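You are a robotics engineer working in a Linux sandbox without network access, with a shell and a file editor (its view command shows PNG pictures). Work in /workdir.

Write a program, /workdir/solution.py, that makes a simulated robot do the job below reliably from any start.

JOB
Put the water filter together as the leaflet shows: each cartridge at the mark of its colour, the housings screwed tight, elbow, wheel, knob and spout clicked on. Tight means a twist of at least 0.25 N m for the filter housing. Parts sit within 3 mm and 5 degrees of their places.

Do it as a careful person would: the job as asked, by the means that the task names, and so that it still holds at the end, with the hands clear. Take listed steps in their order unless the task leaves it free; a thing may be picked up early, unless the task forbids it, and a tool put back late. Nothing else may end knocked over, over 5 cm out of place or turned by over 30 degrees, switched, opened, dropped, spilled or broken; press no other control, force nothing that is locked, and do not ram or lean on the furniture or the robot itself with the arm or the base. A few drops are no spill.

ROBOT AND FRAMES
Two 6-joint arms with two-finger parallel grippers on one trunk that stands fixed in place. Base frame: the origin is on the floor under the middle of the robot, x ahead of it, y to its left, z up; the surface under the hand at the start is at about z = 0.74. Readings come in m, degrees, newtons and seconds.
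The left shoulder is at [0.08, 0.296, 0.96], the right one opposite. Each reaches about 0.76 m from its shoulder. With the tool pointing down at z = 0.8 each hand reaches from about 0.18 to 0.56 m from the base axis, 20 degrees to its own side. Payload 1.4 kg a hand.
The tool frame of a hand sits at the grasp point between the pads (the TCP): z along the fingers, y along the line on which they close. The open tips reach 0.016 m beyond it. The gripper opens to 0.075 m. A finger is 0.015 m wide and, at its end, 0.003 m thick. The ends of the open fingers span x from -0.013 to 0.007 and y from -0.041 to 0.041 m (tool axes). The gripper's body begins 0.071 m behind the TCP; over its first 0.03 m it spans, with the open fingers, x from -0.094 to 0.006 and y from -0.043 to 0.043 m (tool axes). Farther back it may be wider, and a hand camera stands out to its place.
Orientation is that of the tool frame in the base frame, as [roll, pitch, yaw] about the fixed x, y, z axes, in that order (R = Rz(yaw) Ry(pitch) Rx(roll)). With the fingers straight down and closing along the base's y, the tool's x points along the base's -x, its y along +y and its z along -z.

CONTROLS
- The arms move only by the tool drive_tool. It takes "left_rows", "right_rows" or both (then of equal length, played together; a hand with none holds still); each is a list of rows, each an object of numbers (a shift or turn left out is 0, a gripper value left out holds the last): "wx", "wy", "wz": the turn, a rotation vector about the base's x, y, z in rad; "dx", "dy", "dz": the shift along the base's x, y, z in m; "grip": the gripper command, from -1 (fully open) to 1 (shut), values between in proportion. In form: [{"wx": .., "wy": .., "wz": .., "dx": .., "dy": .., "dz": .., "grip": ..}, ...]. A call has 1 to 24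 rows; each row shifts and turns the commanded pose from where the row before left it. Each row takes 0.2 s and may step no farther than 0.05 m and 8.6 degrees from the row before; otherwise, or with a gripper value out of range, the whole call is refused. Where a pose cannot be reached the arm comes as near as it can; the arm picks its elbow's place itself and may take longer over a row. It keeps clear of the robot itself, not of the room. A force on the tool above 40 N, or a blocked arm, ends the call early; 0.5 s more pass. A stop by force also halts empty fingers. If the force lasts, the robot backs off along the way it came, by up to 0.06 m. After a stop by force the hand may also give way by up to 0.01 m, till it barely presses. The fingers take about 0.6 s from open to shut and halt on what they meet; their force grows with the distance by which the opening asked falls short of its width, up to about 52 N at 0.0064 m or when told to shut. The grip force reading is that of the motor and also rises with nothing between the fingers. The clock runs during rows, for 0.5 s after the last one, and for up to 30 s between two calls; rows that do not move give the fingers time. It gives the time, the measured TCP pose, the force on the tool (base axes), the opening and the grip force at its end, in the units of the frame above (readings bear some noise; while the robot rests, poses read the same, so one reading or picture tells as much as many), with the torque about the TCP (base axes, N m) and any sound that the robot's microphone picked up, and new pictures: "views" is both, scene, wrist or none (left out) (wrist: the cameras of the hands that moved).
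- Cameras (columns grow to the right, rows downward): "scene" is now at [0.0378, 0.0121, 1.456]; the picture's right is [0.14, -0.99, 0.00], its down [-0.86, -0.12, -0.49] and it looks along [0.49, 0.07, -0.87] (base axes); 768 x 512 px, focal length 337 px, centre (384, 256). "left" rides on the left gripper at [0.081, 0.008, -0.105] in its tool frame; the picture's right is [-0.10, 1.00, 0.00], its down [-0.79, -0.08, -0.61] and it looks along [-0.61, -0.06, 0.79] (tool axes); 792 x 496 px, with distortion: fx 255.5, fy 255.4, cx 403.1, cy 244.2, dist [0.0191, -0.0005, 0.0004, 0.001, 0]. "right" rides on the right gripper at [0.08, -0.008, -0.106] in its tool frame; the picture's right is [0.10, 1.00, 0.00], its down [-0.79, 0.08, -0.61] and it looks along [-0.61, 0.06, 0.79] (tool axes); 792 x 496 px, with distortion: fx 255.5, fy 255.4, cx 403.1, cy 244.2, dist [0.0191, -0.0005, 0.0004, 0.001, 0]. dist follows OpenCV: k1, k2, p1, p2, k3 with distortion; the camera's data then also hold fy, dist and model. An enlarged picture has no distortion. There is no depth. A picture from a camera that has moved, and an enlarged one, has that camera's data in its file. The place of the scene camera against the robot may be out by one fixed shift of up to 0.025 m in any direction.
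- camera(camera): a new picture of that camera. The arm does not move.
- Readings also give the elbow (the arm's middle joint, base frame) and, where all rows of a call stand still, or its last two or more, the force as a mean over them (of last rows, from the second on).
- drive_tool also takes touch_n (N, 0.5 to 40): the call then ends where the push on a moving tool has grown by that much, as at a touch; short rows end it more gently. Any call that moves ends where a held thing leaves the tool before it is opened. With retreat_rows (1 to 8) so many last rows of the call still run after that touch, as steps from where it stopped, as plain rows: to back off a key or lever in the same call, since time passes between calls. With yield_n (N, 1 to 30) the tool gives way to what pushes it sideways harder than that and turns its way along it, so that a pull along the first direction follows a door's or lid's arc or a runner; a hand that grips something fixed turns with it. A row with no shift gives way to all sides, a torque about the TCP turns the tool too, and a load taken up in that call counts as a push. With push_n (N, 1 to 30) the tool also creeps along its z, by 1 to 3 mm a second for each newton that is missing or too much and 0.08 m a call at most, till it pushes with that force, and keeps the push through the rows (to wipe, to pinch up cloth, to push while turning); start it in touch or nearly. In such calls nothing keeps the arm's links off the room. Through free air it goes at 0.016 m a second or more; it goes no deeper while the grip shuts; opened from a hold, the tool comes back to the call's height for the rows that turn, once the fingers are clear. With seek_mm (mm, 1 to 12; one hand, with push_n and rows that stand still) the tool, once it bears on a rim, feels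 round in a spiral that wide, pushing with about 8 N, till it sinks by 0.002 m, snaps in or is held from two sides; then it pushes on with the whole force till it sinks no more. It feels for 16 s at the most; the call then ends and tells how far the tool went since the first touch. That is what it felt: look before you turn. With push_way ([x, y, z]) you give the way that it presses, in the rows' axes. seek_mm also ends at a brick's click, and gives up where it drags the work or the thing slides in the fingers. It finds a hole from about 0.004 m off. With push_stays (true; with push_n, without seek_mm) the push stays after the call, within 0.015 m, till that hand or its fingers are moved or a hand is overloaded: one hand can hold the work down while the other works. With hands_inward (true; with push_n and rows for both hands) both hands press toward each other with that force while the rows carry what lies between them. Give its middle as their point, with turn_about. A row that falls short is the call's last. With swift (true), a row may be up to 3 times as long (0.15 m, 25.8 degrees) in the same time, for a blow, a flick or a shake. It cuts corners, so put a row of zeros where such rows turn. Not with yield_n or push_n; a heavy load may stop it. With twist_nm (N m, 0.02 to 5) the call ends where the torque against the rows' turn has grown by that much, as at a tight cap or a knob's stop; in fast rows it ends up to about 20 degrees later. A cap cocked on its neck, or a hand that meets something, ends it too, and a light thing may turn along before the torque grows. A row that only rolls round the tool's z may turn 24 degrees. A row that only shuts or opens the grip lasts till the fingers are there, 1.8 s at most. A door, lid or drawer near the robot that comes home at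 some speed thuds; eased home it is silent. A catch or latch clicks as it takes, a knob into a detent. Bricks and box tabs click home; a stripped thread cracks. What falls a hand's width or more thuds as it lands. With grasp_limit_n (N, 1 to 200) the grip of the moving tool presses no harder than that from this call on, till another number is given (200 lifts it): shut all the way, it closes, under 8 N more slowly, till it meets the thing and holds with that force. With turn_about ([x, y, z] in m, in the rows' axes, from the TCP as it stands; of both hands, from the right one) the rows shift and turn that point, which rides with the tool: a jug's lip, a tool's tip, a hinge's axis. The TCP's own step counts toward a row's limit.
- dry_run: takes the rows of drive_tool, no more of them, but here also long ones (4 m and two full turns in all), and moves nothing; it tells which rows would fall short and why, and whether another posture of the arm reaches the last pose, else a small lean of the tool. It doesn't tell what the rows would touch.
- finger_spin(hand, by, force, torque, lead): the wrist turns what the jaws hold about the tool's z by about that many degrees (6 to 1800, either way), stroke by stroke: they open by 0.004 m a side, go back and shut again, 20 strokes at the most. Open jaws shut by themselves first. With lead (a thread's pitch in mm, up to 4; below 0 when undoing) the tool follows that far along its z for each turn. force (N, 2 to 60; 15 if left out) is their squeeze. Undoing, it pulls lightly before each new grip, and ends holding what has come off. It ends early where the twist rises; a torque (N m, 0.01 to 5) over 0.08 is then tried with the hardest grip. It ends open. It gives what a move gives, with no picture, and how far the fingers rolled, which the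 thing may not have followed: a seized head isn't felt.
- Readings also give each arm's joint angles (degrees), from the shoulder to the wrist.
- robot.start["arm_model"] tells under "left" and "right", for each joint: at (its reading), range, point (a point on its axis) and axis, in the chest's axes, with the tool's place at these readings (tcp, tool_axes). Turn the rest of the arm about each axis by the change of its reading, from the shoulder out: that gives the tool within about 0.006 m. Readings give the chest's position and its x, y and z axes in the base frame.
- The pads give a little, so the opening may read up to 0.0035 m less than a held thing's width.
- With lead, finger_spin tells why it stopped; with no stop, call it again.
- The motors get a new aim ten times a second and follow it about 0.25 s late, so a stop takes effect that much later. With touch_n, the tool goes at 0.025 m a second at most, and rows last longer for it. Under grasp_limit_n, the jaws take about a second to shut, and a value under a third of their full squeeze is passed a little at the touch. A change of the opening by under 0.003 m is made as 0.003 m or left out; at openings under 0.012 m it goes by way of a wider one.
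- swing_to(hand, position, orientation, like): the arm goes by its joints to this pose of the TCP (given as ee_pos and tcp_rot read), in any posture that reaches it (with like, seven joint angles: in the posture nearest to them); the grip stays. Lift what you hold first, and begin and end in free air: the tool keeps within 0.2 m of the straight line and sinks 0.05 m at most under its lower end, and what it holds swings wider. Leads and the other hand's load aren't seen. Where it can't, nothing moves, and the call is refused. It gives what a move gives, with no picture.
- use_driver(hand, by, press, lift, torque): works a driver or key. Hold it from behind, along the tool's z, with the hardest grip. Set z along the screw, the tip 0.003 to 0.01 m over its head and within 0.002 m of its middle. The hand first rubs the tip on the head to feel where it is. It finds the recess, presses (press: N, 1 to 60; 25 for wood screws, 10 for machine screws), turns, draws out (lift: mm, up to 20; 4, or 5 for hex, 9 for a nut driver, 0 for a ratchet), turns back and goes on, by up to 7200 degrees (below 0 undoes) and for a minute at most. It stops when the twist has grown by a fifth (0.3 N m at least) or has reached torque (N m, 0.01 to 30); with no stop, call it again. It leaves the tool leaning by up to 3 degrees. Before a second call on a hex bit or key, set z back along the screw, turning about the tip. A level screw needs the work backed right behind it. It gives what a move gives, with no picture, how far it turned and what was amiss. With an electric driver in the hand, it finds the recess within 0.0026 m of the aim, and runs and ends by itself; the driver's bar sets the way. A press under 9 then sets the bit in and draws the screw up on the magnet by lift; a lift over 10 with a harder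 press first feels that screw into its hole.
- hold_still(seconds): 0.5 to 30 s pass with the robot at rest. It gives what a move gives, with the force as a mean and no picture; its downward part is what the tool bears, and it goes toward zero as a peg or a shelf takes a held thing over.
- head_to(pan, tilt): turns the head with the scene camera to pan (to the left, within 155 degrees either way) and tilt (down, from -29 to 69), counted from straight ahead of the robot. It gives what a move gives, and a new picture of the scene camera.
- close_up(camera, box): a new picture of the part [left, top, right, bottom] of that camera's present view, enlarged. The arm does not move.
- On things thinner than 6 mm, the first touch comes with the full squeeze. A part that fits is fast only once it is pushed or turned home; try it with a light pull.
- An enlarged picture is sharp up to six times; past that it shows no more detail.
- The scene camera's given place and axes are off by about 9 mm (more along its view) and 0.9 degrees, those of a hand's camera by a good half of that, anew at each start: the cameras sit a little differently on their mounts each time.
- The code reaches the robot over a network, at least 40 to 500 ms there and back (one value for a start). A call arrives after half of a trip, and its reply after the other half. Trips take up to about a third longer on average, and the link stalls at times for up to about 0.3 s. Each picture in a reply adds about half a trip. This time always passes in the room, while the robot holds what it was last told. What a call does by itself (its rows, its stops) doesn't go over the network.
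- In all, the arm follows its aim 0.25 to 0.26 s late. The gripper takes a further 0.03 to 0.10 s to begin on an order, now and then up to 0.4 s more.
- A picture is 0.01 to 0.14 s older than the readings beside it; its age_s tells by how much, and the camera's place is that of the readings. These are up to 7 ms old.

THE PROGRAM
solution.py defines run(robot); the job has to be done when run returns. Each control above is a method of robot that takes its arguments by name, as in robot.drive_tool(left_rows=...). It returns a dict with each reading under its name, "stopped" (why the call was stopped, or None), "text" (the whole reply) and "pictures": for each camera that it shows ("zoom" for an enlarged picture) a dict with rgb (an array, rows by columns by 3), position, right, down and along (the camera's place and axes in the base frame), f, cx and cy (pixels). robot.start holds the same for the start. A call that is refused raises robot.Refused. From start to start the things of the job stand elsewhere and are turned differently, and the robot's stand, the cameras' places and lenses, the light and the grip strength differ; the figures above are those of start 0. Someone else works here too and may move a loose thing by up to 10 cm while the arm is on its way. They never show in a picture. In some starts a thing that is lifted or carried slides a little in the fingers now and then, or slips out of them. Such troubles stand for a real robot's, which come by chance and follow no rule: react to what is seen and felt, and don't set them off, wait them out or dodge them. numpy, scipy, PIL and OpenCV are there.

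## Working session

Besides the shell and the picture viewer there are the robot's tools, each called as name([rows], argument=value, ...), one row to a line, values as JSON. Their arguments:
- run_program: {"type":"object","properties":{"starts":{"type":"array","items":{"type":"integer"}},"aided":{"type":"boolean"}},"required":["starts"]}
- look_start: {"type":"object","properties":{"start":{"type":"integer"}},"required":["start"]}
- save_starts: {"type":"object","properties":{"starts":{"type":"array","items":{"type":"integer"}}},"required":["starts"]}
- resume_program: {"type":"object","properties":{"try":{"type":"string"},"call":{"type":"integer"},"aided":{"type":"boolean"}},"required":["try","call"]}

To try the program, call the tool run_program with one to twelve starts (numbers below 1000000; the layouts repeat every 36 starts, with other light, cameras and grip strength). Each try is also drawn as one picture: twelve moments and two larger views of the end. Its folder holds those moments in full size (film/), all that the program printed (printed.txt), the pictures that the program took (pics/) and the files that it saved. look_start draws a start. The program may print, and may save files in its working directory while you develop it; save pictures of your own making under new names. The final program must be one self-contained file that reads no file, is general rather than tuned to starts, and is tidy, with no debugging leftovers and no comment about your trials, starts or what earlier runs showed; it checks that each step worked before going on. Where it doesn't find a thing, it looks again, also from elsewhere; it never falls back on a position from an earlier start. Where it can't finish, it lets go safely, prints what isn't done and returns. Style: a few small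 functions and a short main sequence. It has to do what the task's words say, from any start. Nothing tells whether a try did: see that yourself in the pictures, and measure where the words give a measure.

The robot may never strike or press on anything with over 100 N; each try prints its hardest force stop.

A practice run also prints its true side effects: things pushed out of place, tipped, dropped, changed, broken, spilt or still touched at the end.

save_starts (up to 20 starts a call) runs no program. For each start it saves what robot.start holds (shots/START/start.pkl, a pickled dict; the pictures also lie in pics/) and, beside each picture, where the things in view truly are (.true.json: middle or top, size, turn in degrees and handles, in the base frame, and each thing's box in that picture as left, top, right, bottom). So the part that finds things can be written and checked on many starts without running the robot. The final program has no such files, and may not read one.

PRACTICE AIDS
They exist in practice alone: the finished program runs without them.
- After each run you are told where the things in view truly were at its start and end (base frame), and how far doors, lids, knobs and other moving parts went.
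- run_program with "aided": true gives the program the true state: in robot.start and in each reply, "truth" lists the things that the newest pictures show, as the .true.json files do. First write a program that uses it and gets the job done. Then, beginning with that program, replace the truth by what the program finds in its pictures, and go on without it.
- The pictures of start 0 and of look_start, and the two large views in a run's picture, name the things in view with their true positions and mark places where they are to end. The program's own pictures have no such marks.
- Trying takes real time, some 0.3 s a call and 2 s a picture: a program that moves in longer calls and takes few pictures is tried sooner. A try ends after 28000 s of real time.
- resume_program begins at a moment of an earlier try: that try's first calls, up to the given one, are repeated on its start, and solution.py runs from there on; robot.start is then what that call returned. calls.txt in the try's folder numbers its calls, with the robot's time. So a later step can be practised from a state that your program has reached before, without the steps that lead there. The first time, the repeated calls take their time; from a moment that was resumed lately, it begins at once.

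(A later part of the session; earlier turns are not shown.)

run_program(starts=[1027,1028,1029,1030,1031,1032,1033,1034,1035,1036,1037,1038])

```text
start 1027: the program ran to its end; ended at 2050 s after 1175 calls; force stops 0; side effects: none; picture: runs/042_start1027/film.png
truly, at the start (base frame, m): filter base middle [0.512, -0.062, 0.769], turned -86.0 degrees; sealing ring middle [0.278, 0.03, 0.756], turned -87.0 degrees; sediment cartridge middle [0.681, 0.18, 0.785], turned 159.0 degrees; sealing ring middle [0.282, -0.059, 0.756], turned -87.0 degrees; carbon cartridge middle [0.63, 0.364, 0.785], turned 53.0 degrees; sealing ring middle [0.286, -0.149, 0.756], turned -87.0 degrees; mineral cartridge middle [0.459, 0.329, 0.785], turned 67.0 degrees; filter housing middle [0.411, -0.355, 0.768], turned -175.0 degrees; filter housing middle [0.31, -0.493, 0.768], turned -10.0 degrees; filter housing middle [0.442, -0.5, 0.768], turned 97.0 degrees; inlet elbow middle [0.409, 0.262, 0.749], turned -97.0 degrees; month wheel middle [0.28, 0.126, 0.746], turned 119.0 degrees; flow knob middle [0.351, -0.24, 0.751], turned -42.0 degrees; swan neck spout middle [0.545, -0.382, 0.829], turned -11.0 degrees; seal rest middle [0.282, -0.059, 0.747], turned -87.0 degrees; spout block middle [0.552, -0.341, 0.757], turned -101.0 degrees
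truly, at the end (base frame, m): filter base middle [0.511, -0.062, 0.769], turned -87.0 degrees; sealing ring middle [0.506, 0.037, 0.777], turned -149.0 degrees; sediment cartridge middle [0.505, 0.038, 0.82], turned 142.0 degrees; sealing ring middle [0.511, -0.047, 0.777], turned -32.0 degrees; carbon cartridge middle [0.51, -0.047, 0.82], turned 8.0 degrees; sealing ring middle [0.516, -0.131, 0.777], turned -40.0 degrees; mineral cartridge middle [0.515, -0.132, 0.82], turned 22.0 degrees; filter housing middle [0.505, 0.038, 0.839], turned 144.0 degrees; filter housing middle [0.51, -0.047, 0.839], turned -174.0 degrees; filter housing middle [0.516, -0.132, 0.839], turned -172.0 degrees; inlet elbow middle [0.529, 0.117, 0.792], turned -87.0 degrees; month wheel middle [0.473, 0.106, 0.782], turned -129.0 degrees; flow knob middle [0.493, -0.223, 0.786], turned -53.0 degrees; swan neck spout middle [0.513, -0.222, 0.86], turned -87.0 degrees
The water filter is put together.

start 1028: the program ran to its end; ended at 2194 s after 1187 calls; force stops 0; side effects: none; picture: runs/042_start1028/film.png
truly, at the start (base frame, m): filter base middle [0.495, 0.092, 0.769], turned -90.0 degrees; sealing ring middle [0.383, 0.191, 0.756], turned -96.0 degrees; sediment cartridge middle [0.484, 0.347, 0.785], turned 90.0 degrees; sealing ring middle [0.373, 0.102, 0.756], turned -96.0 degrees; carbon cartridge middle [0.625, 0.349, 0.785], turned -102.0 degrees; sealing ring middle [0.363, 0.012, 0.756], turned -96.0 degrees; mineral cartridge middle [0.511, 0.442, 0.785], turned -101.0 degrees; filter housing middle [0.351, -0.137, 0.768], turned -10.0 degrees; filter housing middle [0.332, -0.37, 0.768], turned 172.0 degrees; filter housing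 middle [0.41, -0.239, 0.768], turned 163.0 degrees; inlet elbow middle [0.364, 0.361, 0.749], turned 68.0 degrees; month wheel middle [0.332, 0.273, 0.746], turned -19.0 degrees; flow knob middle [0.3, -0.217, 0.751], turned -151.0 degrees; swan neck spout middle [0.545, -0.244, 0.829], turned -4.0 degrees; seal rest middle [0.373, 0.102, 0.747], turned -96.0 degrees; spout block middle [0.548, -0.202, 0.757], turned -94.0 degrees
truly, at the end (base frame, m): filter base middle [0.495, 0.092, 0.769], turned -90.0 degrees; sealing ring middle [0.495, 0.192, 0.777], turned -102.0 degrees; sediment cartridge middle [0.494, 0.192, 0.82], turned 73.0 degrees; sealing ring middle [0.495, 0.108, 0.777], turned -115.0 degrees; carbon cartridge middle [0.495, 0.107, 0.82], turned -143.0 degrees; sealing ring middle [0.494, 0.022, 0.777], turned -115.0 degrees; mineral cartridge middle [0.495, 0.022, 0.82], turned -149.0 degrees; filter housing middle [0.495, 0.192, 0.839], turned -168.0 degrees; filter housing middle [0.495, 0.022, 0.839], turned -142.0 degrees; filter housing middle [0.495, 0.107, 0.839], turned -157.0 degrees; inlet elbow middle [0.523, 0.269, 0.792], turned -90.0 degrees; month wheel middle [0.467, 0.262, 0.782], turned 48.0 degrees; flow knob middle [0.466, -0.068, 0.786], turned 164.0 degrees; swan neck spout middle [0.487, -0.068, 0.86], turned -91.0 degrees
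The water filter is put together.

start 1029: the program ran to its end; ended at 1931 s after 1322 calls; force stops 0; side effects: none; picture: runs/042_start1029/film.png
truly, at the start (base frame, m): filter base middle [0.545, 0.16, 0.769], turned -94.0 degrees; sealing ring middle [0.335, 0.26, 0.756], turned -65.0 degrees; sediment cartridge middle [0.586, 0.437, 0.785], turned 86.0 degrees; sealing ring middle [0.373, 0.179, 0.756], turned -65.0 degrees; carbon cartridge middle [0.673, 0.531, 0.785], turned -65.0 degrees; sealing ring middle [0.412, 0.098, 0.756], turned -65.0 degrees; mineral cartridge middle [0.356, 0.51, 0.785], turned -88.0 degrees; filter housing middle [0.345, -0.084, 0.768], turned -69.0 degrees; filter housing middle [0.276, -0.226, 0.768], turned -140.0 degrees; filter housing middle [0.542, -0.329, 0.768], turned -63.0 degrees; inlet elbow middle [0.517, 0.497, 0.749], turned -59.0 degrees; month wheel middle [0.388, 0.366, 0.746], turned 3.0 degrees; flow knob middle [0.265, -0.103, 0.751], turned 89.0 degrees; swan neck spout middle [0.497, -0.156, 0.829], turned -17.0 degrees; spout block middle [0.509, -0.115, 0.757], turned -107.0 degrees; seal rest middle [0.373, 0.179, 0.747], turned -65.0 degrees
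truly, at the end (base frame, m): filter base middle [0.545, 0.16, 0.769], turned -93.0 degrees; sealing ring middle [0.55, 0.26, 0.777], turned -112.0 degrees; sediment cartridge middle [0.55, 0.26, 0.82], turned 69.0 degrees; sealing ring middle [0.546, 0.176, 0.777], turned -137.0 degrees; carbon cartridge middle [0.545, 0.175, 0.82], turned -73.0 degrees; sealing ring middle [0.541, 0.091, 0.777], turned -113.0 degrees; mineral cartridge middle [0.54, 0.09, 0.82], turned -153.0 degrees; filter housing middle [0.55, 0.26, 0.839], turned 168.0 degrees; filter housing middle [0.546, 0.175, 0.839], turned -142.0 degrees; filter housing middle [0.541, 0.091, 0.839], turned -166.0 degrees; inlet elbow middle [0.583, 0.336, 0.792], turned -93.0 degrees; month wheel middle [0.526, 0.332, 0.782], turned 61.0 degrees; flow knob middle [0.508, 0.002, 0.786], turned 130.0 degrees; swan neck spout middle [0.528, 0.003, 0.86], turned -96.0 degrees
The water filter is put together.

start 1030: the program ran to its end; ended at 1944 s after 1412 calls; force stops 0; side effects: none; picture: runs/042_start1030/film.png
truly, at the start (base frame, m): filter base middle [0.503, 0.05, 0.769], turned -89.0 degrees; sealing ring middle [0.291, 0.151, 0.756], turned -68.0 degrees; sediment cartridge middle [0.553, 0.405, 0.785], turned -98.0 degrees; sealing ring middle [0.324, 0.067, 0.756], turned -68.0 degrees; carbon cartridge middle [0.486, 0.441, 0.785], turned -94.0 degrees; sealing ring middle [0.358, -0.017, 0.756], turned -68.0 degrees; mineral cartridge middle [0.506, 0.511, 0.785], turned -48.0 degrees; filter housing middle [0.358, -0.218, 0.768], turned 2.0 degrees; filter housing middle [0.258, -0.389, 0.768], turned 154.0 degrees; filter housing middle [0.472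, -0.412, 0.768], turned -133.0 degrees; inlet elbow middle [0.505, 0.342, 0.749], turned 39.0 degrees; month wheel middle [0.384, 0.313, 0.746], turned 175.0 degrees; flow knob middle [0.359, -0.107, 0.751], turned 28.0 degrees; swan neck spout middle [0.538, -0.281, 0.829], turned 13.0 degrees; seal rest middle [0.324, 0.067, 0.747], turned -68.0 degrees; spout block middle [0.529, -0.24, 0.757], turned -77.0 degrees
truly, at the end (base frame, m): filter base middle [0.503, 0.05, 0.769], turned -89.0 degrees; sealing ring middle [0.501, 0.15, 0.777], turned -106.0 degrees; sediment cartridge middle [0.501, 0.15, 0.82], turned -131.0 degrees; sealing ring middle [0.503, 0.065, 0.777], turned -144.0 degrees; carbon cartridge middle [0.503, 0.065, 0.82], turned -141.0 degrees; sealing ring middle [0.504, -0.019, 0.777], turned -59.0 degrees; mineral cartridge middle [0.505, -0.02, 0.82], turned -72.0 degrees; filter housing middle [0.501, 0.15, 0.839], turned -170.0 degrees; filter housing middle [0.504, -0.02, 0.839], turned -160.0 degrees; filter housing middle [0.503, 0.065, 0.839], turned -143.0 degrees; inlet elbow middle [0.528, 0.228, 0.792], turned -89.0 degrees; month wheel middle [0.472, 0.22, 0.782], turned -126.0 degrees; flow knob middle [0.478, -0.11, 0.786], turned -13.0 degrees; swan neck spout middle [0.498, -0.11, 0.86], turned -89.0 degrees
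The water filter is put together.

start 1031: the program ran to its end; ended at 1555 s after 1138 calls; force stops 0; side effects: none; picture: runs/042_start1031/film.png
truly, at the start (base frame, m): filter base middle [0.479, 0.04, 0.769], turned -84.0 degrees; sealing ring middle [0.276, 0.141, 0.756], turned -71.0 degrees; sediment cartridge middle [0.476, 0.353, 0.785], turned -179.0 degrees; sealing ring middle [0.306, 0.056, 0.756], turned -71.0 degrees; carbon cartridge middle [0.51, 0.462, 0.785], turned -133.0 degrees; sealing ring middle [0.336, -0.029, 0.756], turned -71.0 degrees; mineral cartridge middle [0.349, 0.392, 0.785], turned -76.0 degrees; filter housing middle [0.385, -0.259, 0.768], turned -9.0 degrees; filter housing middle [0.305, -0.402, 0.768], turned 120.0 degrees; filter housing middle [0.416, -0.427, 0.768], turned -79.0 degrees; inlet elbow middle [0.372, 0.29, 0.749], turned -45.0 degrees; month wheel middle [0.337, 0.233, 0.746], turned 178.0 degrees; flow knob middle [0.343, -0.112, 0.751], turned -10.0 degrees; swan neck spout middle [0.649, -0.186, 0.829], turned 1.0 degrees; seal rest middle [0.306, 0.056, 0.747], turned -71.0 degrees; spout block middle [0.648, -0.144, 0.757], turned -89.0 degrees
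truly, at the end (base frame, m): filter base middle [0.478, 0.04, 0.769], turned -84.0 degrees; sealing ring middle [0.469, 0.14, 0.777], turned -82.0 degrees; sediment cartridge middle [0.468, 0.14, 0.82], turned 160.0 degrees; sealing ring middle [0.477, 0.055, 0.777], turned -147.0 degrees; carbon cartridge middle [0.477, 0.055, 0.82], turned 180.0 degrees; sealing ring middle [0.486, -0.03, 0.777], turned -64.0 degrees; mineral cartridge middle [0.485, -0.029, 0.82], turned -143.0 degrees; filter housing middle [0.468, 0.14, 0.839], turned -165.0 degrees; filter housing middle [0.485, -0.03, 0.839], turned -93.0 degrees; filter housing middle [0.477, 0.055, 0.839], turned -171.0 degrees; inlet elbow middle [0.489, 0.219, 0.792], turned -84.0 degrees; month wheel middle [0.434, 0.206, 0.782], turned -106.0 degrees; flow knob middle [0.466, -0.122, 0.786], turned -41.0 degrees; swan neck spout middle [0.487, -0.12, 0.86], turned -85.0 degrees
The water filter is put together.

start 1032: the program ran to its end; ended at 1804 s after 1193 calls; force stops 0; side effects: none; picture: runs/042_start1032/film.png
truly, at the start (base frame, m): filter base middle [0.505, 0.122, 0.769], turned -90.0 degrees; sealing ring middle [0.314, 0.301, 0.756], turned -79.0 degrees; sediment cartridge middle [0.631, 0.337, 0.785], turned -49.0 degrees; sealing ring middle [0.331, 0.213, 0.756], turned -79.0 degrees; carbon cartridge middle [0.525, 0.543, 0.785], turned -121.0 degrees; sealing ring middle [0.348, 0.124, 0.756], turned -79.0 degrees; mineral cartridge middle [0.389, 0.6, 0.785], turned -64.0 degrees; filter housing middle [0.452, -0.184, 0.768], turned -158.0 degrees; filter housing middle [0.326, -0.305, 0.768], turned 119.0 degrees; filter housing middle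 [0.46, -0.323, 0.768], turned -143.0 degrees; inlet elbow middle [0.425, 0.466, 0.749], turned -169.0 degrees; month wheel middle [0.313, 0.425, 0.746], turned -141.0 degrees; flow knob middle [0.324, 0.006, 0.751], turned 85.0 degrees; swan neck spout middle [0.626, -0.201, 0.829], turned -17.0 degrees; seal rest middle [0.331, 0.213, 0.747], turned -79.0 degrees; spout block middle [0.638, -0.16, 0.757], turned -107.0 degrees
truly, at the end (base frame, m): filter base middle [0.505, 0.122, 0.769], turned -90.0 degrees; sealing ring middle [0.505, 0.222, 0.777], turned -107.0 degrees; sediment cartridge middle [0.505, 0.222, 0.82], turned -60.0 degrees; sealing ring middle [0.505, 0.138, 0.777], turned -125.0 degrees; carbon cartridge middle [0.504, 0.137, 0.82], turned -170.0 degrees; sealing ring middle [0.505, 0.051, 0.777], turned -116.0 degrees; mineral cartridge middle [0.505, 0.052, 0.82], turned -132.0 degrees; filter housing middle [0.505, 0.222, 0.839], turned 136.0 degrees; filter housing middle [0.505, 0.052, 0.839], turned -147.0 degrees; filter housing middle [0.505, 0.137, 0.839], turned -47.0 degrees; inlet elbow middle [0.533, 0.299, 0.792], turned -90.0 degrees; month wheel middle [0.477, 0.292, 0.782], turned -108.0 degrees; flow knob middle [0.477, -0.038, 0.786], turned 68.0 degrees; swan neck spout middle [0.498, -0.038, 0.86], turned -90.0 degrees
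The water filter is put together.

start 1033: the program ran to its end; ended at 1789 s after 1175 calls; force stops 0; side effects: none; picture: runs/042_start1033/film.png
truly, at the start (base frame, m): filter base middle [0.517, 0.134, 0.769], turned -83.0 degrees; sealing ring middle [0.359, 0.268, 0.756], turned -105.0 degrees; sediment cartridge middle [0.61, 0.381, 0.785], turned -93.0 degrees; sealing ring middle [0.336, 0.181, 0.756], turned -105.0 degrees; carbon cartridge middle [0.531, 0.547, 0.785], turned -18.0 degrees; sealing ring middle [0.313, 0.094, 0.756], turned -105.0 degrees; mineral cartridge middle [0.467, 0.383, 0.785], turned -36.0 degrees; filter housing middle [0.455, -0.148, 0.768], turned 90.0 degrees; filter housing middle [0.309, -0.153, 0.768], turned 0.0 degrees; filter housing middle [0.366, -0.301, 0.768], turned -86.0 degrees; inlet elbow middle [0.469, 0.513, 0.749], turned 144.0 degrees; month wheel middle [0.382, 0.39, 0.746], turned -94.0 degrees; flow knob middle [0.368, -0.052, 0.751], turned -55.0 degrees; swan neck spout middle [0.551, -0.217, 0.829], turned -12.0 degrees; seal rest middle [0.336, 0.181, 0.747], turned -105.0 degrees; spout block middle [0.559, -0.176, 0.757], turned -102.0 degrees
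truly, at the end (base frame, m): filter base middle [0.517, 0.134, 0.769], turned -83.0 degrees; sealing ring middle [0.505, 0.234, 0.777], turned -21.0 degrees; sediment cartridge middle [0.505, 0.233, 0.82], turned -109.0 degrees; sealing ring middle [0.515, 0.15, 0.777], turned 10.0 degrees; carbon cartridge middle [0.515, 0.149, 0.82], turned -64.0 degrees; sealing ring middle [0.526, 0.065, 0.777], turned -137.0 degrees; mineral cartridge middle [0.525, 0.064, 0.82], turned -73.0 degrees; filter housing middle [0.515, 0.149, 0.839], turned -153.0 degrees; filter housing middle [0.505, 0.233, 0.839], turned -159.0 degrees; filter housing middle [0.526, 0.065, 0.839], turned -151.0 degrees; inlet elbow middle [0.524, 0.313, 0.792], turned -83.0 degrees; month wheel middle [0.469, 0.3, 0.782], turned -40.0 degrees; flow knob middle [0.509, -0.028, 0.786], turned -62.0 degrees; swan neck spout middle [0.529, -0.026, 0.86], turned -83.0 degrees
The water filter is put together.

start 1034: the program ran to its end; ended at 2307 s after 1356 calls; force stops 0; side effects: none; picture: runs/042_start1034/film.png
truly, at the start (base frame, m): filter base middle [0.586, 0.104, 0.769], turned -91.0 degrees; sealing ring middle [0.446, 0.107, 0.756], turned -82.0 degrees; sediment cartridge middle [0.545, 0.374, 0.785], turned -13.0 degrees; sealing ring middle [0.459, 0.018, 0.756], turned -82.0 degrees; carbon cartridge middle [0.622, 0.474, 0.785], turned 72.0 degrees; sealing ring middle [0.472, -0.071, 0.756], turned -82.0 degrees; mineral cartridge middle [0.517, 0.461, 0.785], turned -149.0 degrees; filter housing middle [0.56, -0.192, 0.768], turned 21.0 degrees; filter housing middle [0.421, -0.221, 0.768], turned -60.0 degrees; filter housing middle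 [0.658, -0.352, 0.768], turned -149.0 degrees; inlet elbow middle [0.484, 0.365, 0.749], turned 165.0 degrees; month wheel middle [0.41, 0.251, 0.746], turned -110.0 degrees; flow knob middle [0.378, -0.019, 0.751], turned -12.0 degrees; swan neck spout middle [0.762, -0.234, 0.829], turned 6.0 degrees; seal rest middle [0.459, 0.018, 0.747], turned -82.0 degrees
truly, at the end (base frame, m): filter base middle [0.586, 0.104, 0.769], turned -91.0 degrees; sealing ring middle [0.586, 0.204, 0.777], turned -95.0 degrees; sediment cartridge middle [0.587, 0.204, 0.82], turned -33.0 degrees; sealing ring middle [0.586, 0.119, 0.777], turned -107.0 degrees; carbon cartridge middle [0.586, 0.119, 0.82], turned 40.0 degrees; sealing ring middle [0.586, 0.035, 0.777], turned -65.0 degrees; mineral cartridge middle [0.586, 0.035, 0.82], turned 163.0 degrees; filter housing middle [0.586, 0.119, 0.839], turned -150.0 degrees; filter housing middle [0.587, 0.204, 0.839], turned -132.0 degrees; filter housing middle [0.586, 0.034, 0.839], turned -88.0 degrees; inlet elbow middle [0.616, 0.281, 0.792], turned -90.0 degrees; month wheel middle [0.56, 0.275, 0.782], turned 51.0 degrees; flow knob middle [0.557, -0.055, 0.786], turned -26.0 degrees; swan neck spout middle [0.577, -0.056, 0.86], turned -91.0 degrees
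The water filter is put together.

start 1035: the program ran to its end; ended at 1927 s after 1170 calls; force stops 0; side effects: none; picture: runs/042_start1035/film.png
truly, at the start (base frame, m): filter base middle [0.557, 0.12, 0.769], turned 97.0 degrees; sealing ring middle [0.366, 0.161, 0.756], turned -105.0 degrees; sediment cartridge middle [0.679, 0.411, 0.785], turned -112.0 degrees; sealing ring middle [0.342, 0.074, 0.756], turned -105.0 degrees; carbon cartridge middle [0.593, 0.496, 0.785], turned -45.0 degrees; sealing ring middle [0.319, -0.012, 0.756], turned -105.0 degrees; mineral cartridge middle [0.566, 0.372, 0.785], turned 134.0 degrees; filter housing middle [0.413, -0.186, 0.8], turned -111.0 degrees; filter housing middle [0.413, -0.321, 0.768], turned -18.0 degrees; filter housing middle [0.565, -0.31, 0.768], turned 132.0 degrees; inlet elbow middle [0.353, 0.43, 0.749], turned 174.0 degrees; month wheel middle [0.337, 0.289, 0.746], turned 148.0 degrees; flow knob middle [0.367, -0.109, 0.751], turned 55.0 degrees; swan neck spout middle [0.695, -0.188, 0.829], turned 7.0 degrees; seal rest middle [0.342, 0.074, 0.747], turned -105.0 degrees
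truly, at the end (base frame, m): filter base middle [0.557, 0.12, 0.769], turned 97.0 degrees; sealing ring middle [0.549, 0.189, 0.777], turned -98.0 degrees; sediment cartridge middle [0.568, 0.021, 0.82], turned -129.0 degrees; sealing ring middle [0.558, 0.105, 0.777], turned -99.0 degrees; carbon cartridge middle [0.558, 0.105, 0.82], turned -79.0 degrees; sealing ring middle [0.569, 0.021, 0.777], turned -136.0 degrees; mineral cartridge middle [0.548, 0.19, 0.82], turned 113.0 degrees; filter housing middle [0.549, 0.19, 0.839], turned -78.0 degrees; filter housing middle [0.559, 0.105, 0.839], turned 179.0 degrees; filter housing middle [0.569, 0.021, 0.839], turned -90.0 degrees; inlet elbow middle [0.55, -0.059, 0.792], turned 94.0 degrees; month wheel middle [0.605, -0.046, 0.782], turned 161.0 degrees; flow knob middle [0.566, 0.282, 0.786], turned 108.0 degrees; swan neck spout middle [0.546, 0.28, 0.86], turned 97.0 degrees
The water filter is put together.

start 1036: the program ran to its end; ended at 1862 s after 1198 calls; force stops 0; side effects: none; picture: runs/042_start1036/film.png
truly, at the start (base frame, m): filter base middle [0.55, 0.1, 0.769], turned -90.0 degrees; sealing ring middle [0.319, 0.183, 0.756], turned -81.0 degrees; sediment cartridge middle [0.598, 0.341, 0.785], turned 31.0 degrees; sealing ring middle [0.333, 0.094, 0.756], turned -81.0 degrees; carbon cartridge middle [0.699, 0.382, 0.785], turned -151.0 degrees; sealing ring middle [0.346, 0.005, 0.756], turned -81.0 degrees; mineral cartridge middle [0.349, 0.523, 0.785], turned -34.0 degrees; filter housing middle [0.459, -0.169, 0.768], turned 9.0 degrees; filter housing middle [0.348, -0.318, 0.768], turned -8.0 degrees; filter housing middle [0.548,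 -0.423, 0.768], turned 159.0 degrees; inlet elbow middle [0.431, 0.279, 0.749], turned -89.0 degrees; month wheel middle [0.309, 0.344, 0.746], turned -137.0 degrees; flow knob middle [0.428, -0.068, 0.751], turned 4.0 degrees; swan neck spout middle [0.62, -0.215, 0.829], turned 4.0 degrees; seal rest middle [0.333, 0.094, 0.747], turned -81.0 degrees
truly, at the end (base frame, m): filter base middle [0.55, 0.1, 0.769], turned -90.0 degrees; sealing ring middle [0.55, 0.2, 0.777], turned -113.0 degrees; sediment cartridge middle [0.55, 0.2, 0.82], turned 19.0 degrees; sealing ring middle [0.55, 0.115, 0.777], turned -137.0 degrees; carbon cartridge middle [0.55, 0.115, 0.82], turned -165.0 degrees; sealing ring middle [0.55, 0.029, 0.777], turned -38.0 degrees; mineral cartridge middle [0.55, 0.03, 0.82], turned -113.0 degrees; filter housing middle [0.55, 0.2, 0.839], turned -168.0 degrees; filter housing middle [0.55, 0.115, 0.839], turned -169.0 degrees; filter housing middle [0.55, 0.03, 0.839], turned -93.0 degrees; inlet elbow middle [0.578, 0.277, 0.792], turned -90.0 degrees; month wheel middle [0.522, 0.27, 0.782], turned -88.0 degrees; flow knob middle [0.522, -0.06, 0.786], turned -2.0 degrees; swan neck spout middle [0.542, -0.06, 0.86], turned -90.0 degrees
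The water filter is put together.

start 1037: the program ran to its end; ended at 1716 s after 1227 calls; force stops 0; side effects: none; picture: runs/042_start1037/film.png
truly, at the start (base frame, m): filter base middle [0.468, -0.012, 0.769], turned 77.0 degrees; sealing ring middle [0.249, 0.092, 0.756], turned -91.0 degrees; sediment cartridge middle [0.473, 0.274, 0.785], turned -4.0 degrees; sealing ring middle [0.247, 0.002, 0.756], turned -91.0 degrees; carbon cartridge middle [0.396, 0.434, 0.785], turned 105.0 degrees; sealing ring middle [0.245, -0.088, 0.756], turned -91.0 degrees; mineral cartridge middle [0.278, 0.354, 0.785], turned -39.0 degrees; filter housing middle [0.392, -0.299, 0.768], turned -96.0 degrees; filter housing middle [0.245, -0.305, 0.768], turned 137.0 degrees; filter housing middle [0.361, -0.438, 0.768], turned -20.0 degrees; inlet elbow middle [0.297, 0.212, 0.749], turned -68.0 degrees; month wheel middle [0.218, 0.211, 0.746], turned -24.0 degrees; flow knob middle [0.319, -0.118, 0.751], turned 17.0 degrees; swan neck spout middle [0.503, -0.361, 0.829], turned 2.0 degrees; seal rest middle [0.247, 0.002, 0.747], turned -91.0 degrees; spout block middle [0.501, -0.319, 0.757], turned -88.0 degrees
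truly, at the end (base frame, m): filter base middle [0.468, -0.012, 0.769], turned 77.0 degrees; sealing ring middle [0.483, 0.057, 0.777], turned 67.0 degrees; sediment cartridge middle [0.446, -0.11, 0.82], turned -46.0 degrees; sealing ring middle [0.464, -0.027, 0.777], turned -40.0 degrees; carbon cartridge middle [0.464, -0.027, 0.82], turned 61.0 degrees; sealing ring middle [0.445, -0.111, 0.777], turned -143.0 degrees; mineral cartridge middle [0.483, 0.055, 0.82], turned -133.0 degrees; filter housing middle [0.483, 0.056, 0.839], turned 142.0 degrees; filter housing middle [0.464, -0.027, 0.839], turned -152.0 degrees; filter housing middle [0.446, -0.11, 0.839], turned -163.0 degrees; inlet elbow middle [0.402, -0.179, 0.792], turned 77.0 degrees; month wheel middle [0.458, -0.184, 0.782], turned -44.0 degrees; flow knob middle [0.53, 0.138, 0.786], turned 55.0 degrees; swan neck spout middle [0.51, 0.142, 0.86], turned 78.0 degrees
The water filter is put together.

start 1038: the program ran to its end; ended at 1771 s after 1237 calls; force stops 0; side effects: none; picture: runs/042_start1038/film.png
truly, at the start (base frame, m): filter base middle [0.495, 0.142, 0.769], turned -90.0 degrees; sealing ring middle [0.304, 0.284, 0.756], turned -90.0 degrees; sediment cartridge middle [0.633, 0.305, 0.785], turned -79.0 degrees; sealing ring middle [0.304, 0.194, 0.756], turned -90.0 degrees; carbon cartridge middle [0.64, 0.512, 0.785], turned 49.0 degrees; sealing ring middle [0.304, 0.104, 0.756], turned -90.0 degrees; mineral cartridge middle [0.347, 0.445, 0.785], turned 110.0 degrees; filter housing middle [0.343, -0.168, 0.768], turned 171.0 degrees; filter housing middle [0.301, -0.343, 0.768], turned 147.0 degrees; filter housing middle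 [0.473, -0.309, 0.768], turned -94.0 degrees; inlet elbow middle [0.523, 0.4, 0.749], turned 162.0 degrees; month wheel middle [0.381, 0.379, 0.746], turned 0.0 degrees; flow knob middle [0.263, -0.071, 0.751], turned -61.0 degrees; swan neck spout middle [0.564, -0.203, 0.829], turned 18.0 degrees; seal rest middle [0.304, 0.194, 0.747], turned -90.0 degrees; spout block middle [0.551, -0.162, 0.757], turned -72.0 degrees
truly, at the end (base frame, m): filter base middle [0.495, 0.142, 0.769], turned -90.0 degrees; sealing ring middle [0.494, 0.243, 0.777], turned -48.0 degrees; sediment cartridge middle [0.495, 0.242, 0.82], turned -83.0 degrees; sealing ring middle [0.495, 0.157, 0.777], turned -32.0 degrees; carbon cartridge middle [0.495, 0.157, 0.82], turned 11.0 degrees; sealing ring middle [0.496, 0.073, 0.777], turned 70.0 degrees; mineral cartridge middle [0.495, 0.072, 0.82], turned 58.0 degrees; filter housing middle [0.495, 0.242, 0.839], turned 93.0 degrees; filter housing middle [0.496, 0.072, 0.839], turned -146.0 degrees; filter housing middle [0.495, 0.157, 0.839], turned -140.0 degrees; inlet elbow middle [0.522, 0.32, 0.792], turned -89.0 degrees; month wheel middle [0.466, 0.312, 0.782], turned 46.0 degrees; flow knob middle [0.468, -0.018, 0.786], turned -26.0 degrees; swan neck spout middle [0.489, -0.017, 0.86], turned -90.0 degrees
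The water filter is put together.
```

```bash
cd /workdir; ls runs/042_start1035 runs/042_start1035/film; head -5 runs/042_start1035/calls.txt; cat exp/twist.py | head -60
```

```text
runs/042_start1035:
calls.txt
film
film.png
pics
printed.txt
solution.py

runs/042_start1035/film:
00_0s.png
01_39s.png
02_112s.png
03_172s.png
04_277s.png
05_427s.png
06_658s.png
07_815s.png
08_1009s.png
09_1244s.png
10_1618s.png
11_1927s.png
1 4.5 s drive_tool
2 10.2 s drive_tool
3 11.4 s drive_tool
4 12.7 s head_to
5 13.1 s camera


def truth(cell, thing):
    snap(cell.head, apply(cell.base.X @ thing.seat, thing.kind.corners), 'truth')
    return true_turn()


def run(robot):
    cell = Cell(robot)
    DEV['draw'] = False
    for arm in cell.arms:
        persist(cell, calibrate, arm)
    persist(cell, survey, cell)
    DEV['draw'] = True
    plan = steps(cell)
    for kind, seat in [(HOUSING, shift(x, 0, DECK + 4)) for x in NECKS] + [(KNOB, shift(160, -28, DECK))]:
        ghost = Thing(cell, kind)
        ghost.local, ghost.carrier, ghost.fast = seat, cell.base, True
        cell.things.append(ghost)
    sign = 1 if int(robot.start['right_ee_pos'][0] * 1e4) % 2 else -1
    for i in (9, 12):
        step, thing, seat = plan[i]
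        say('=== STEP', i, thing.kind.name)
        try:
            persist(cell, mount, step, thing, seat @ pose(rz(sign * 6 * DEG)))
            say('ASKEW', turn_on(thing, seat) / DEG, truth(cell, thing))
            persist(cell, mount, step, thing, seat)
            say('END', thing.fast, turn_on(thing, seat) / DEG, truth(cell, thing))
        except Setback as trouble:
            print(f"Stopped: {trouble}.")
            persist(cell, stand_back, cell)
    print(cell.elbow.fast, cell.spout.fast, true_turn(), 'setbacks', DEV.get('setbacks', 0))
```

View /workdir/runs/042_start1035/film.png

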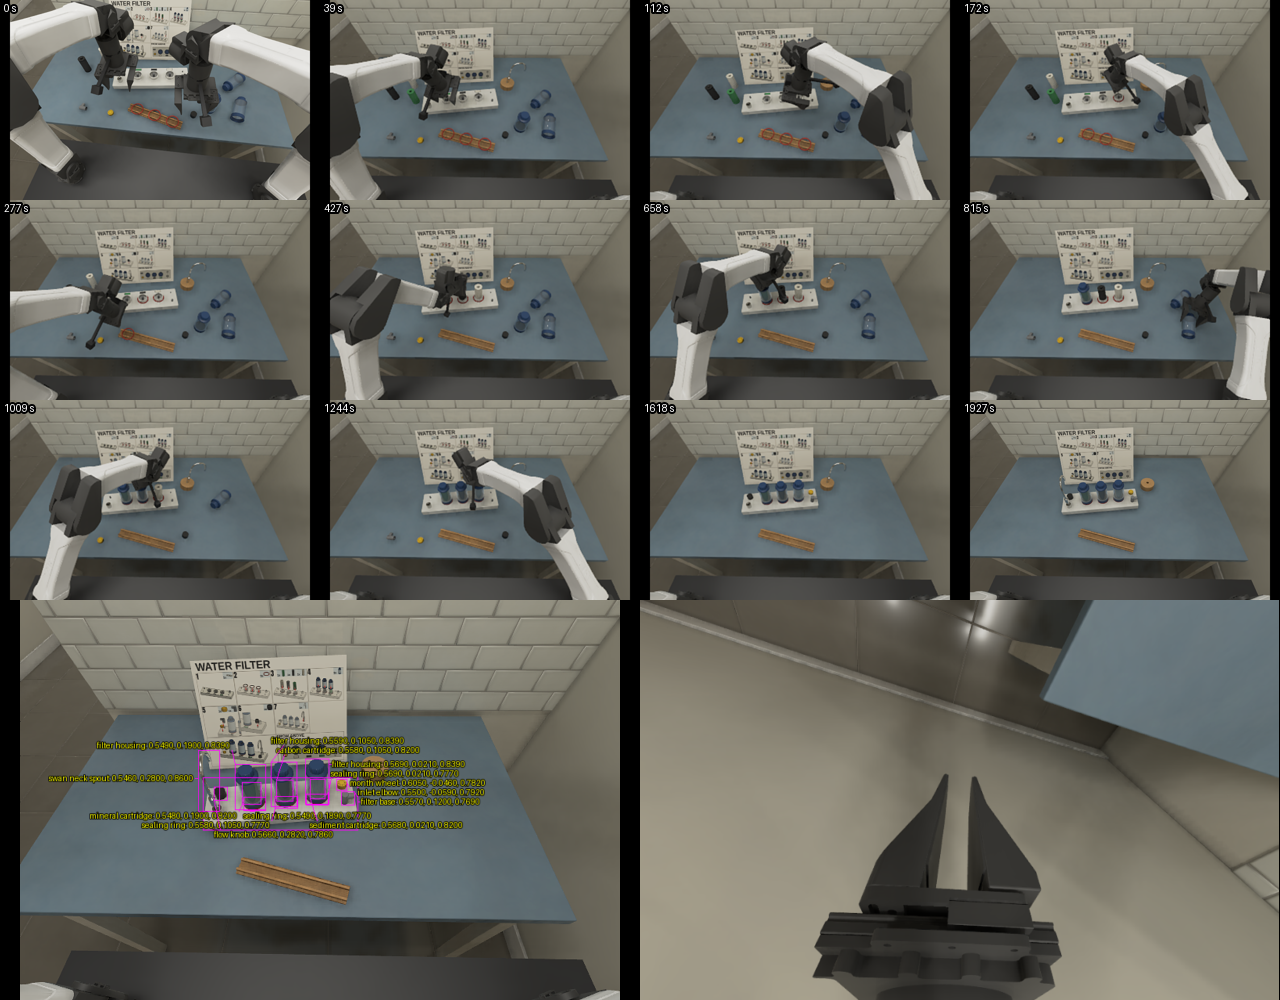

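```bash
cd /workdir && python - <<'EOF'
import glob,re
import numpy as np
ends=[];free=[]
for r in sorted(glob.glob('runs/04[01]_start*')):
    L=open(r+'/log.txt').read()
    for s in L.split('=== STEP')[1:]:
        if 'housing' in s.split('\n')[0]:
            t=[float(x) for x in re.findall(r'(?:turned \S+|step \S+ \S+) torque (\S+)',s)]
            f=[float(x) for x in re.findall(r'turned \S+ torque (\S+) False',s)]
            if t: ends.append(t[-1]); free+=f[:-1]
print(len(ends),np.percentile(ends,[0,10,50,90,100]),'free',len(free),np.percentile(free,[0,1,10,50,90,99,100]))
EOF
for r in runs/042_start*; do echo "$r: $(grep head_to $r/calls.txt | awk '{printf "%s(%ds) ", $1,$2}')"; done; awk 'NF>4' runs/042_start*/calls.txt | head; ls runs/042_start1030/pics | head -5; ls runs/042_start1030/pics | wc -l; df -h /workdir | tail -1
```

```text
69 [0.5   0.538 0.64  0.834 1.05 ] free 665 [-0.13   -0.0436  0.      0.05    0.11    0.15    0.18  ]
runs/042_start1027: 4(12s) 24(36s) 83(135s) 
runs/042_start1028: 3(12s) 24(41s) 82(149s) 
runs/042_start1029: 4(12s) 24(29s) 82(109s) 
runs/042_start1030: 3(10s) 26(26s) 85(99s) 
runs/042_start1031: 3(11s) 26(32s) 84(108s) 
runs/042_start1032: 4(12s) 25(31s) 83(121s) 
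runs/042_start1033: 3(11s) 26(33s) 83(117s) 
runs/042_start1034: 3(11s) 24(36s) 83(141s) 1104(1820s) 1107(1824s) 
runs/042_start1035: 4(12s) 24(32s) 82(123s) 
runs/042_start1036: 3(10s) 24(31s) 82(123s) 
runs/042_start1037: 3(10s) 33(37s) 41(43s) 49(49s) 107(126s) 115(132s) 123(139s) 131(145s) 
runs/042_start1038: 4(11s) 25(27s) 83(105s) 243(248s) 
000_left.json
000_left.png
000_right.json
000_right.png
000_scene.json
984
/dev/vda        252G   32G   50G  39% /
```

```bash
cd /workdir && ls runs/042_start1034/pics | grep png | awk -F_ '$1>0' | sed -n '1,3p'; python - <<'EOF'
import glob,os,re
for r,calls in (('042_start1034',(1104,1107)),('042_start1038',(243,)),('042_start1037',(33,131))):
    L=[l.split() for l in open(f'runs/{r}/calls.txt')]
    for c in calls: print(r,[(l[0],l[1],l[3][:5]) for l in L[c-28:c+8]][::1] if c in (1104,243) else '')
    print(sorted(os.listdir(f'runs/{r}/pics'))[-3:])
EOF
```

```text
004_scene.png
005_scene.png
006_zoom.png
042_start1034 [('1077', '1776.9', 'drive'), ('1078', '1777.4', 'close'), ('1079', '1783.4', 'drive'), ('1080', '1786.2', 'drive'), ('1081', '1786.6', 'close'), ('1082', '1787.4', 'close'), ('1083', '1788.0', 'close'), ('1084', '1793.1', 'close'), ('1085', '1793.8', 'close'), ('1086', '1794.5', 'close'), ('1087', '1795.1', 'close'), ('1088', '1795.7', 'close'), ('1089', '1796.3', 'close'), ('1090', '1802.5', 'drive'), ('1091', '1803.8', 'drive'), ('1092', '1804.1', 'close'), ('1093', '1807.1', 'drive'), ('1094', '1807.5', 'close'), ('1095', '1809.5', 'drive'), ('1096', '1815.1', 'drive'), ('1097', '1815.5', 'close'), ('1098', '1816.1', 'close'), ('1099', '1816.8', 'close'), ('1100', '1817.4', 'close'), ('1101', '1818.0', 'close'), ('1102', '1818.6', 'close'), ('1103', '1819.2', 'close'), ('1104', '1820.8', 'head_'), ('1105',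 '1821.3', 'camer'), ('1106', '1822.0', 'close'), ('1107', '1824.2', 'head_'), ('1108', '1830.6', 'drive'), ('1109', '1832.8', 'drive'), ('1110', '1833.8', 'drive'), ('1111', '1834.2', 'close'), ('1112', '1836.7', 'drive')]
042_start1034 
['998_zoom.png', '999_zoom.json', '999_zoom.png']
042_start1038 [('216', '225.6', 'close'), ('217', '228.6', 'drive'), ('218', '229.5', 'drive'), ('219', '230.3', 'drive'), ('220', '231.6', 'drive'), ('221', '232.8', 'drive'), ('222', '234.0', 'drive'), ('223', '235.0', 'drive'), ('224', '237.8', 'drive'), ('225', '237.9', 'close'), ('226', '238.2', 'close'), ('227', '238.6', 'close'), ('228', '239.1', 'close'), ('229', '239.4', 'close'), ('230', '239.6', 'close'), ('231', '239.8', 'close'), ('232', '240.1', 'close'), ('233', '240.3', 'close'), ('234', '240.5', 'close'), ('235', '240.7', 'close'), ('236', '240.9', 'close'), ('237', '241.1', 'close'), ('238', '241.3', 'close'), ('239', '241.5', 'close'), ('240', '241.7', 'close'), ('241', '246.9', 'drive'), ('242', '247.0', 'close'), ('243', '248.2', 'head_'), ('244', '252.3', 'drive'), ('245', '253.3', 'drive'), ('246', '253.6', 'close'), ('247', '255.9', 'drive'), ('248', '256.0', 'close'), ('249', '258.4', 'drive'), ('250', '259.9', 'drive'), ('251', '260.9', 'drive')]
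['978_zoom.png', '979_zoom.json', '979_zoom.png']
042_start1037 
042_start1037 
['993_zoom.png', '994_zoom.json', '994_zoom.png']
```

```bash
cd /workdir && python - <<'EOF'
import glob,cv2,numpy as np,os
def pics(r):
    L=[l.split() for l in open(f'runs/{r}/calls.txt')]
    P=sorted([p for p in glob.glob(f'runs/{r}/pics/*.png') if not os.path.basename(p).startswith('000')],key=lambda p:int(os.path.basename(p).split('_')[0]))
    return {int(os.path.basename(p).split('_')[0]):p for p in P},L
out=[]
for r,cs in (('042_start1034',(1092,1094,1105,1106)),('042_start1038',(225,226,242,243)),('042_start1037',(34,35,42,43))):
    P,L=pics(r);print(r,len(P),max(P),len(L),sum(l[3]!='drive_tool' for l in L))
    for c in cs:
        im=cv2.imread(P[c]) if c in P else np.zeros((10,10,3),np.uint8)
        im=cv2.resize(im,(480,310));cv2.putText(im,f'{r[-4:]} {c}',(5,20),0,.6,(0,255,255),2);out.append(im)
cv2.imwrite('tmp/m.png',np.vstack([np.hstack(out[i:i+4]) for i in (0,4,8)]))
EOF
```

```text
042_start1034 440 1425 1356 440
042_start1038 428 1301 1237 428
042_start1037 467 1287 1227 467
```

View /workdir/tmp/m.png

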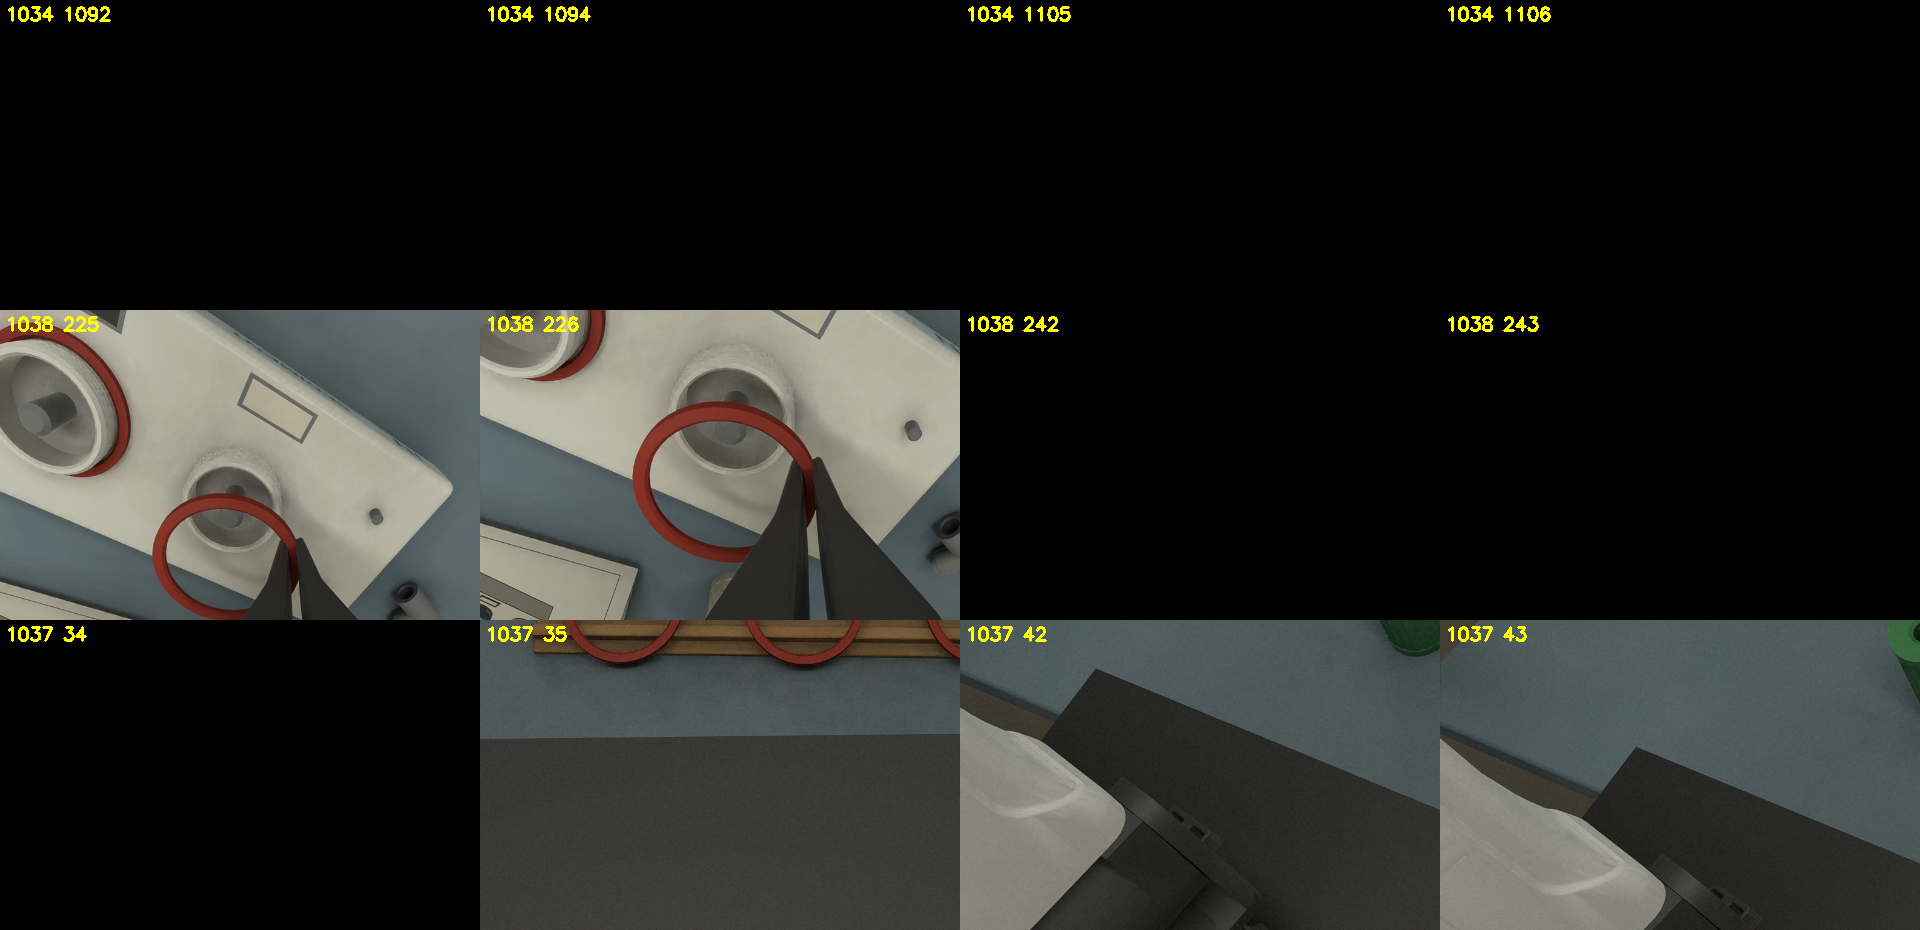

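```bash
cd /workdir && cat > tmp/fp.py <<'EOF'
import glob,cv2,numpy as np,os,sys
def pics(r):
    L=[l.split() for l in open(f'runs/{r}/calls.txt')]
    P=sorted([p for p in glob.glob(f'runs/{r}/pics/*.png') if not os.path.basename(p).startswith('000')],key=lambda p:int(os.path.basename(p).split('_')[0]))
    return dict(zip([int(l[0]) for l in L if l[3]!='drive_tool'],P))
out=[]
for a in sys.argv[1:]:
    r,cs=a.split(':');P=pics(r)
    for c in map(int,cs.split(',')):
        im=cv2.imread(P[c]) if c in P else np.zeros((10,10,3),np.uint8)
        im=cv2.resize(im,(480,310));cv2.putText(im,f'{r[-4:]} {c}',(5,20),0,.6,(0,255,255),2);out.append(im)
out+=[out[0]*0]*(-len(out)%4)
cv2.imwrite('tmp/m.png',np.vstack([np.hstack(out[i:i+4]) for i in range(0,len(out),4)]))
EOF
python tmp/fp.py 042_start1034:1092,1094,1105,1106 042_start1038:225,226,242,243 042_start1037:5,34,42,132
```

```text
(no output)
```

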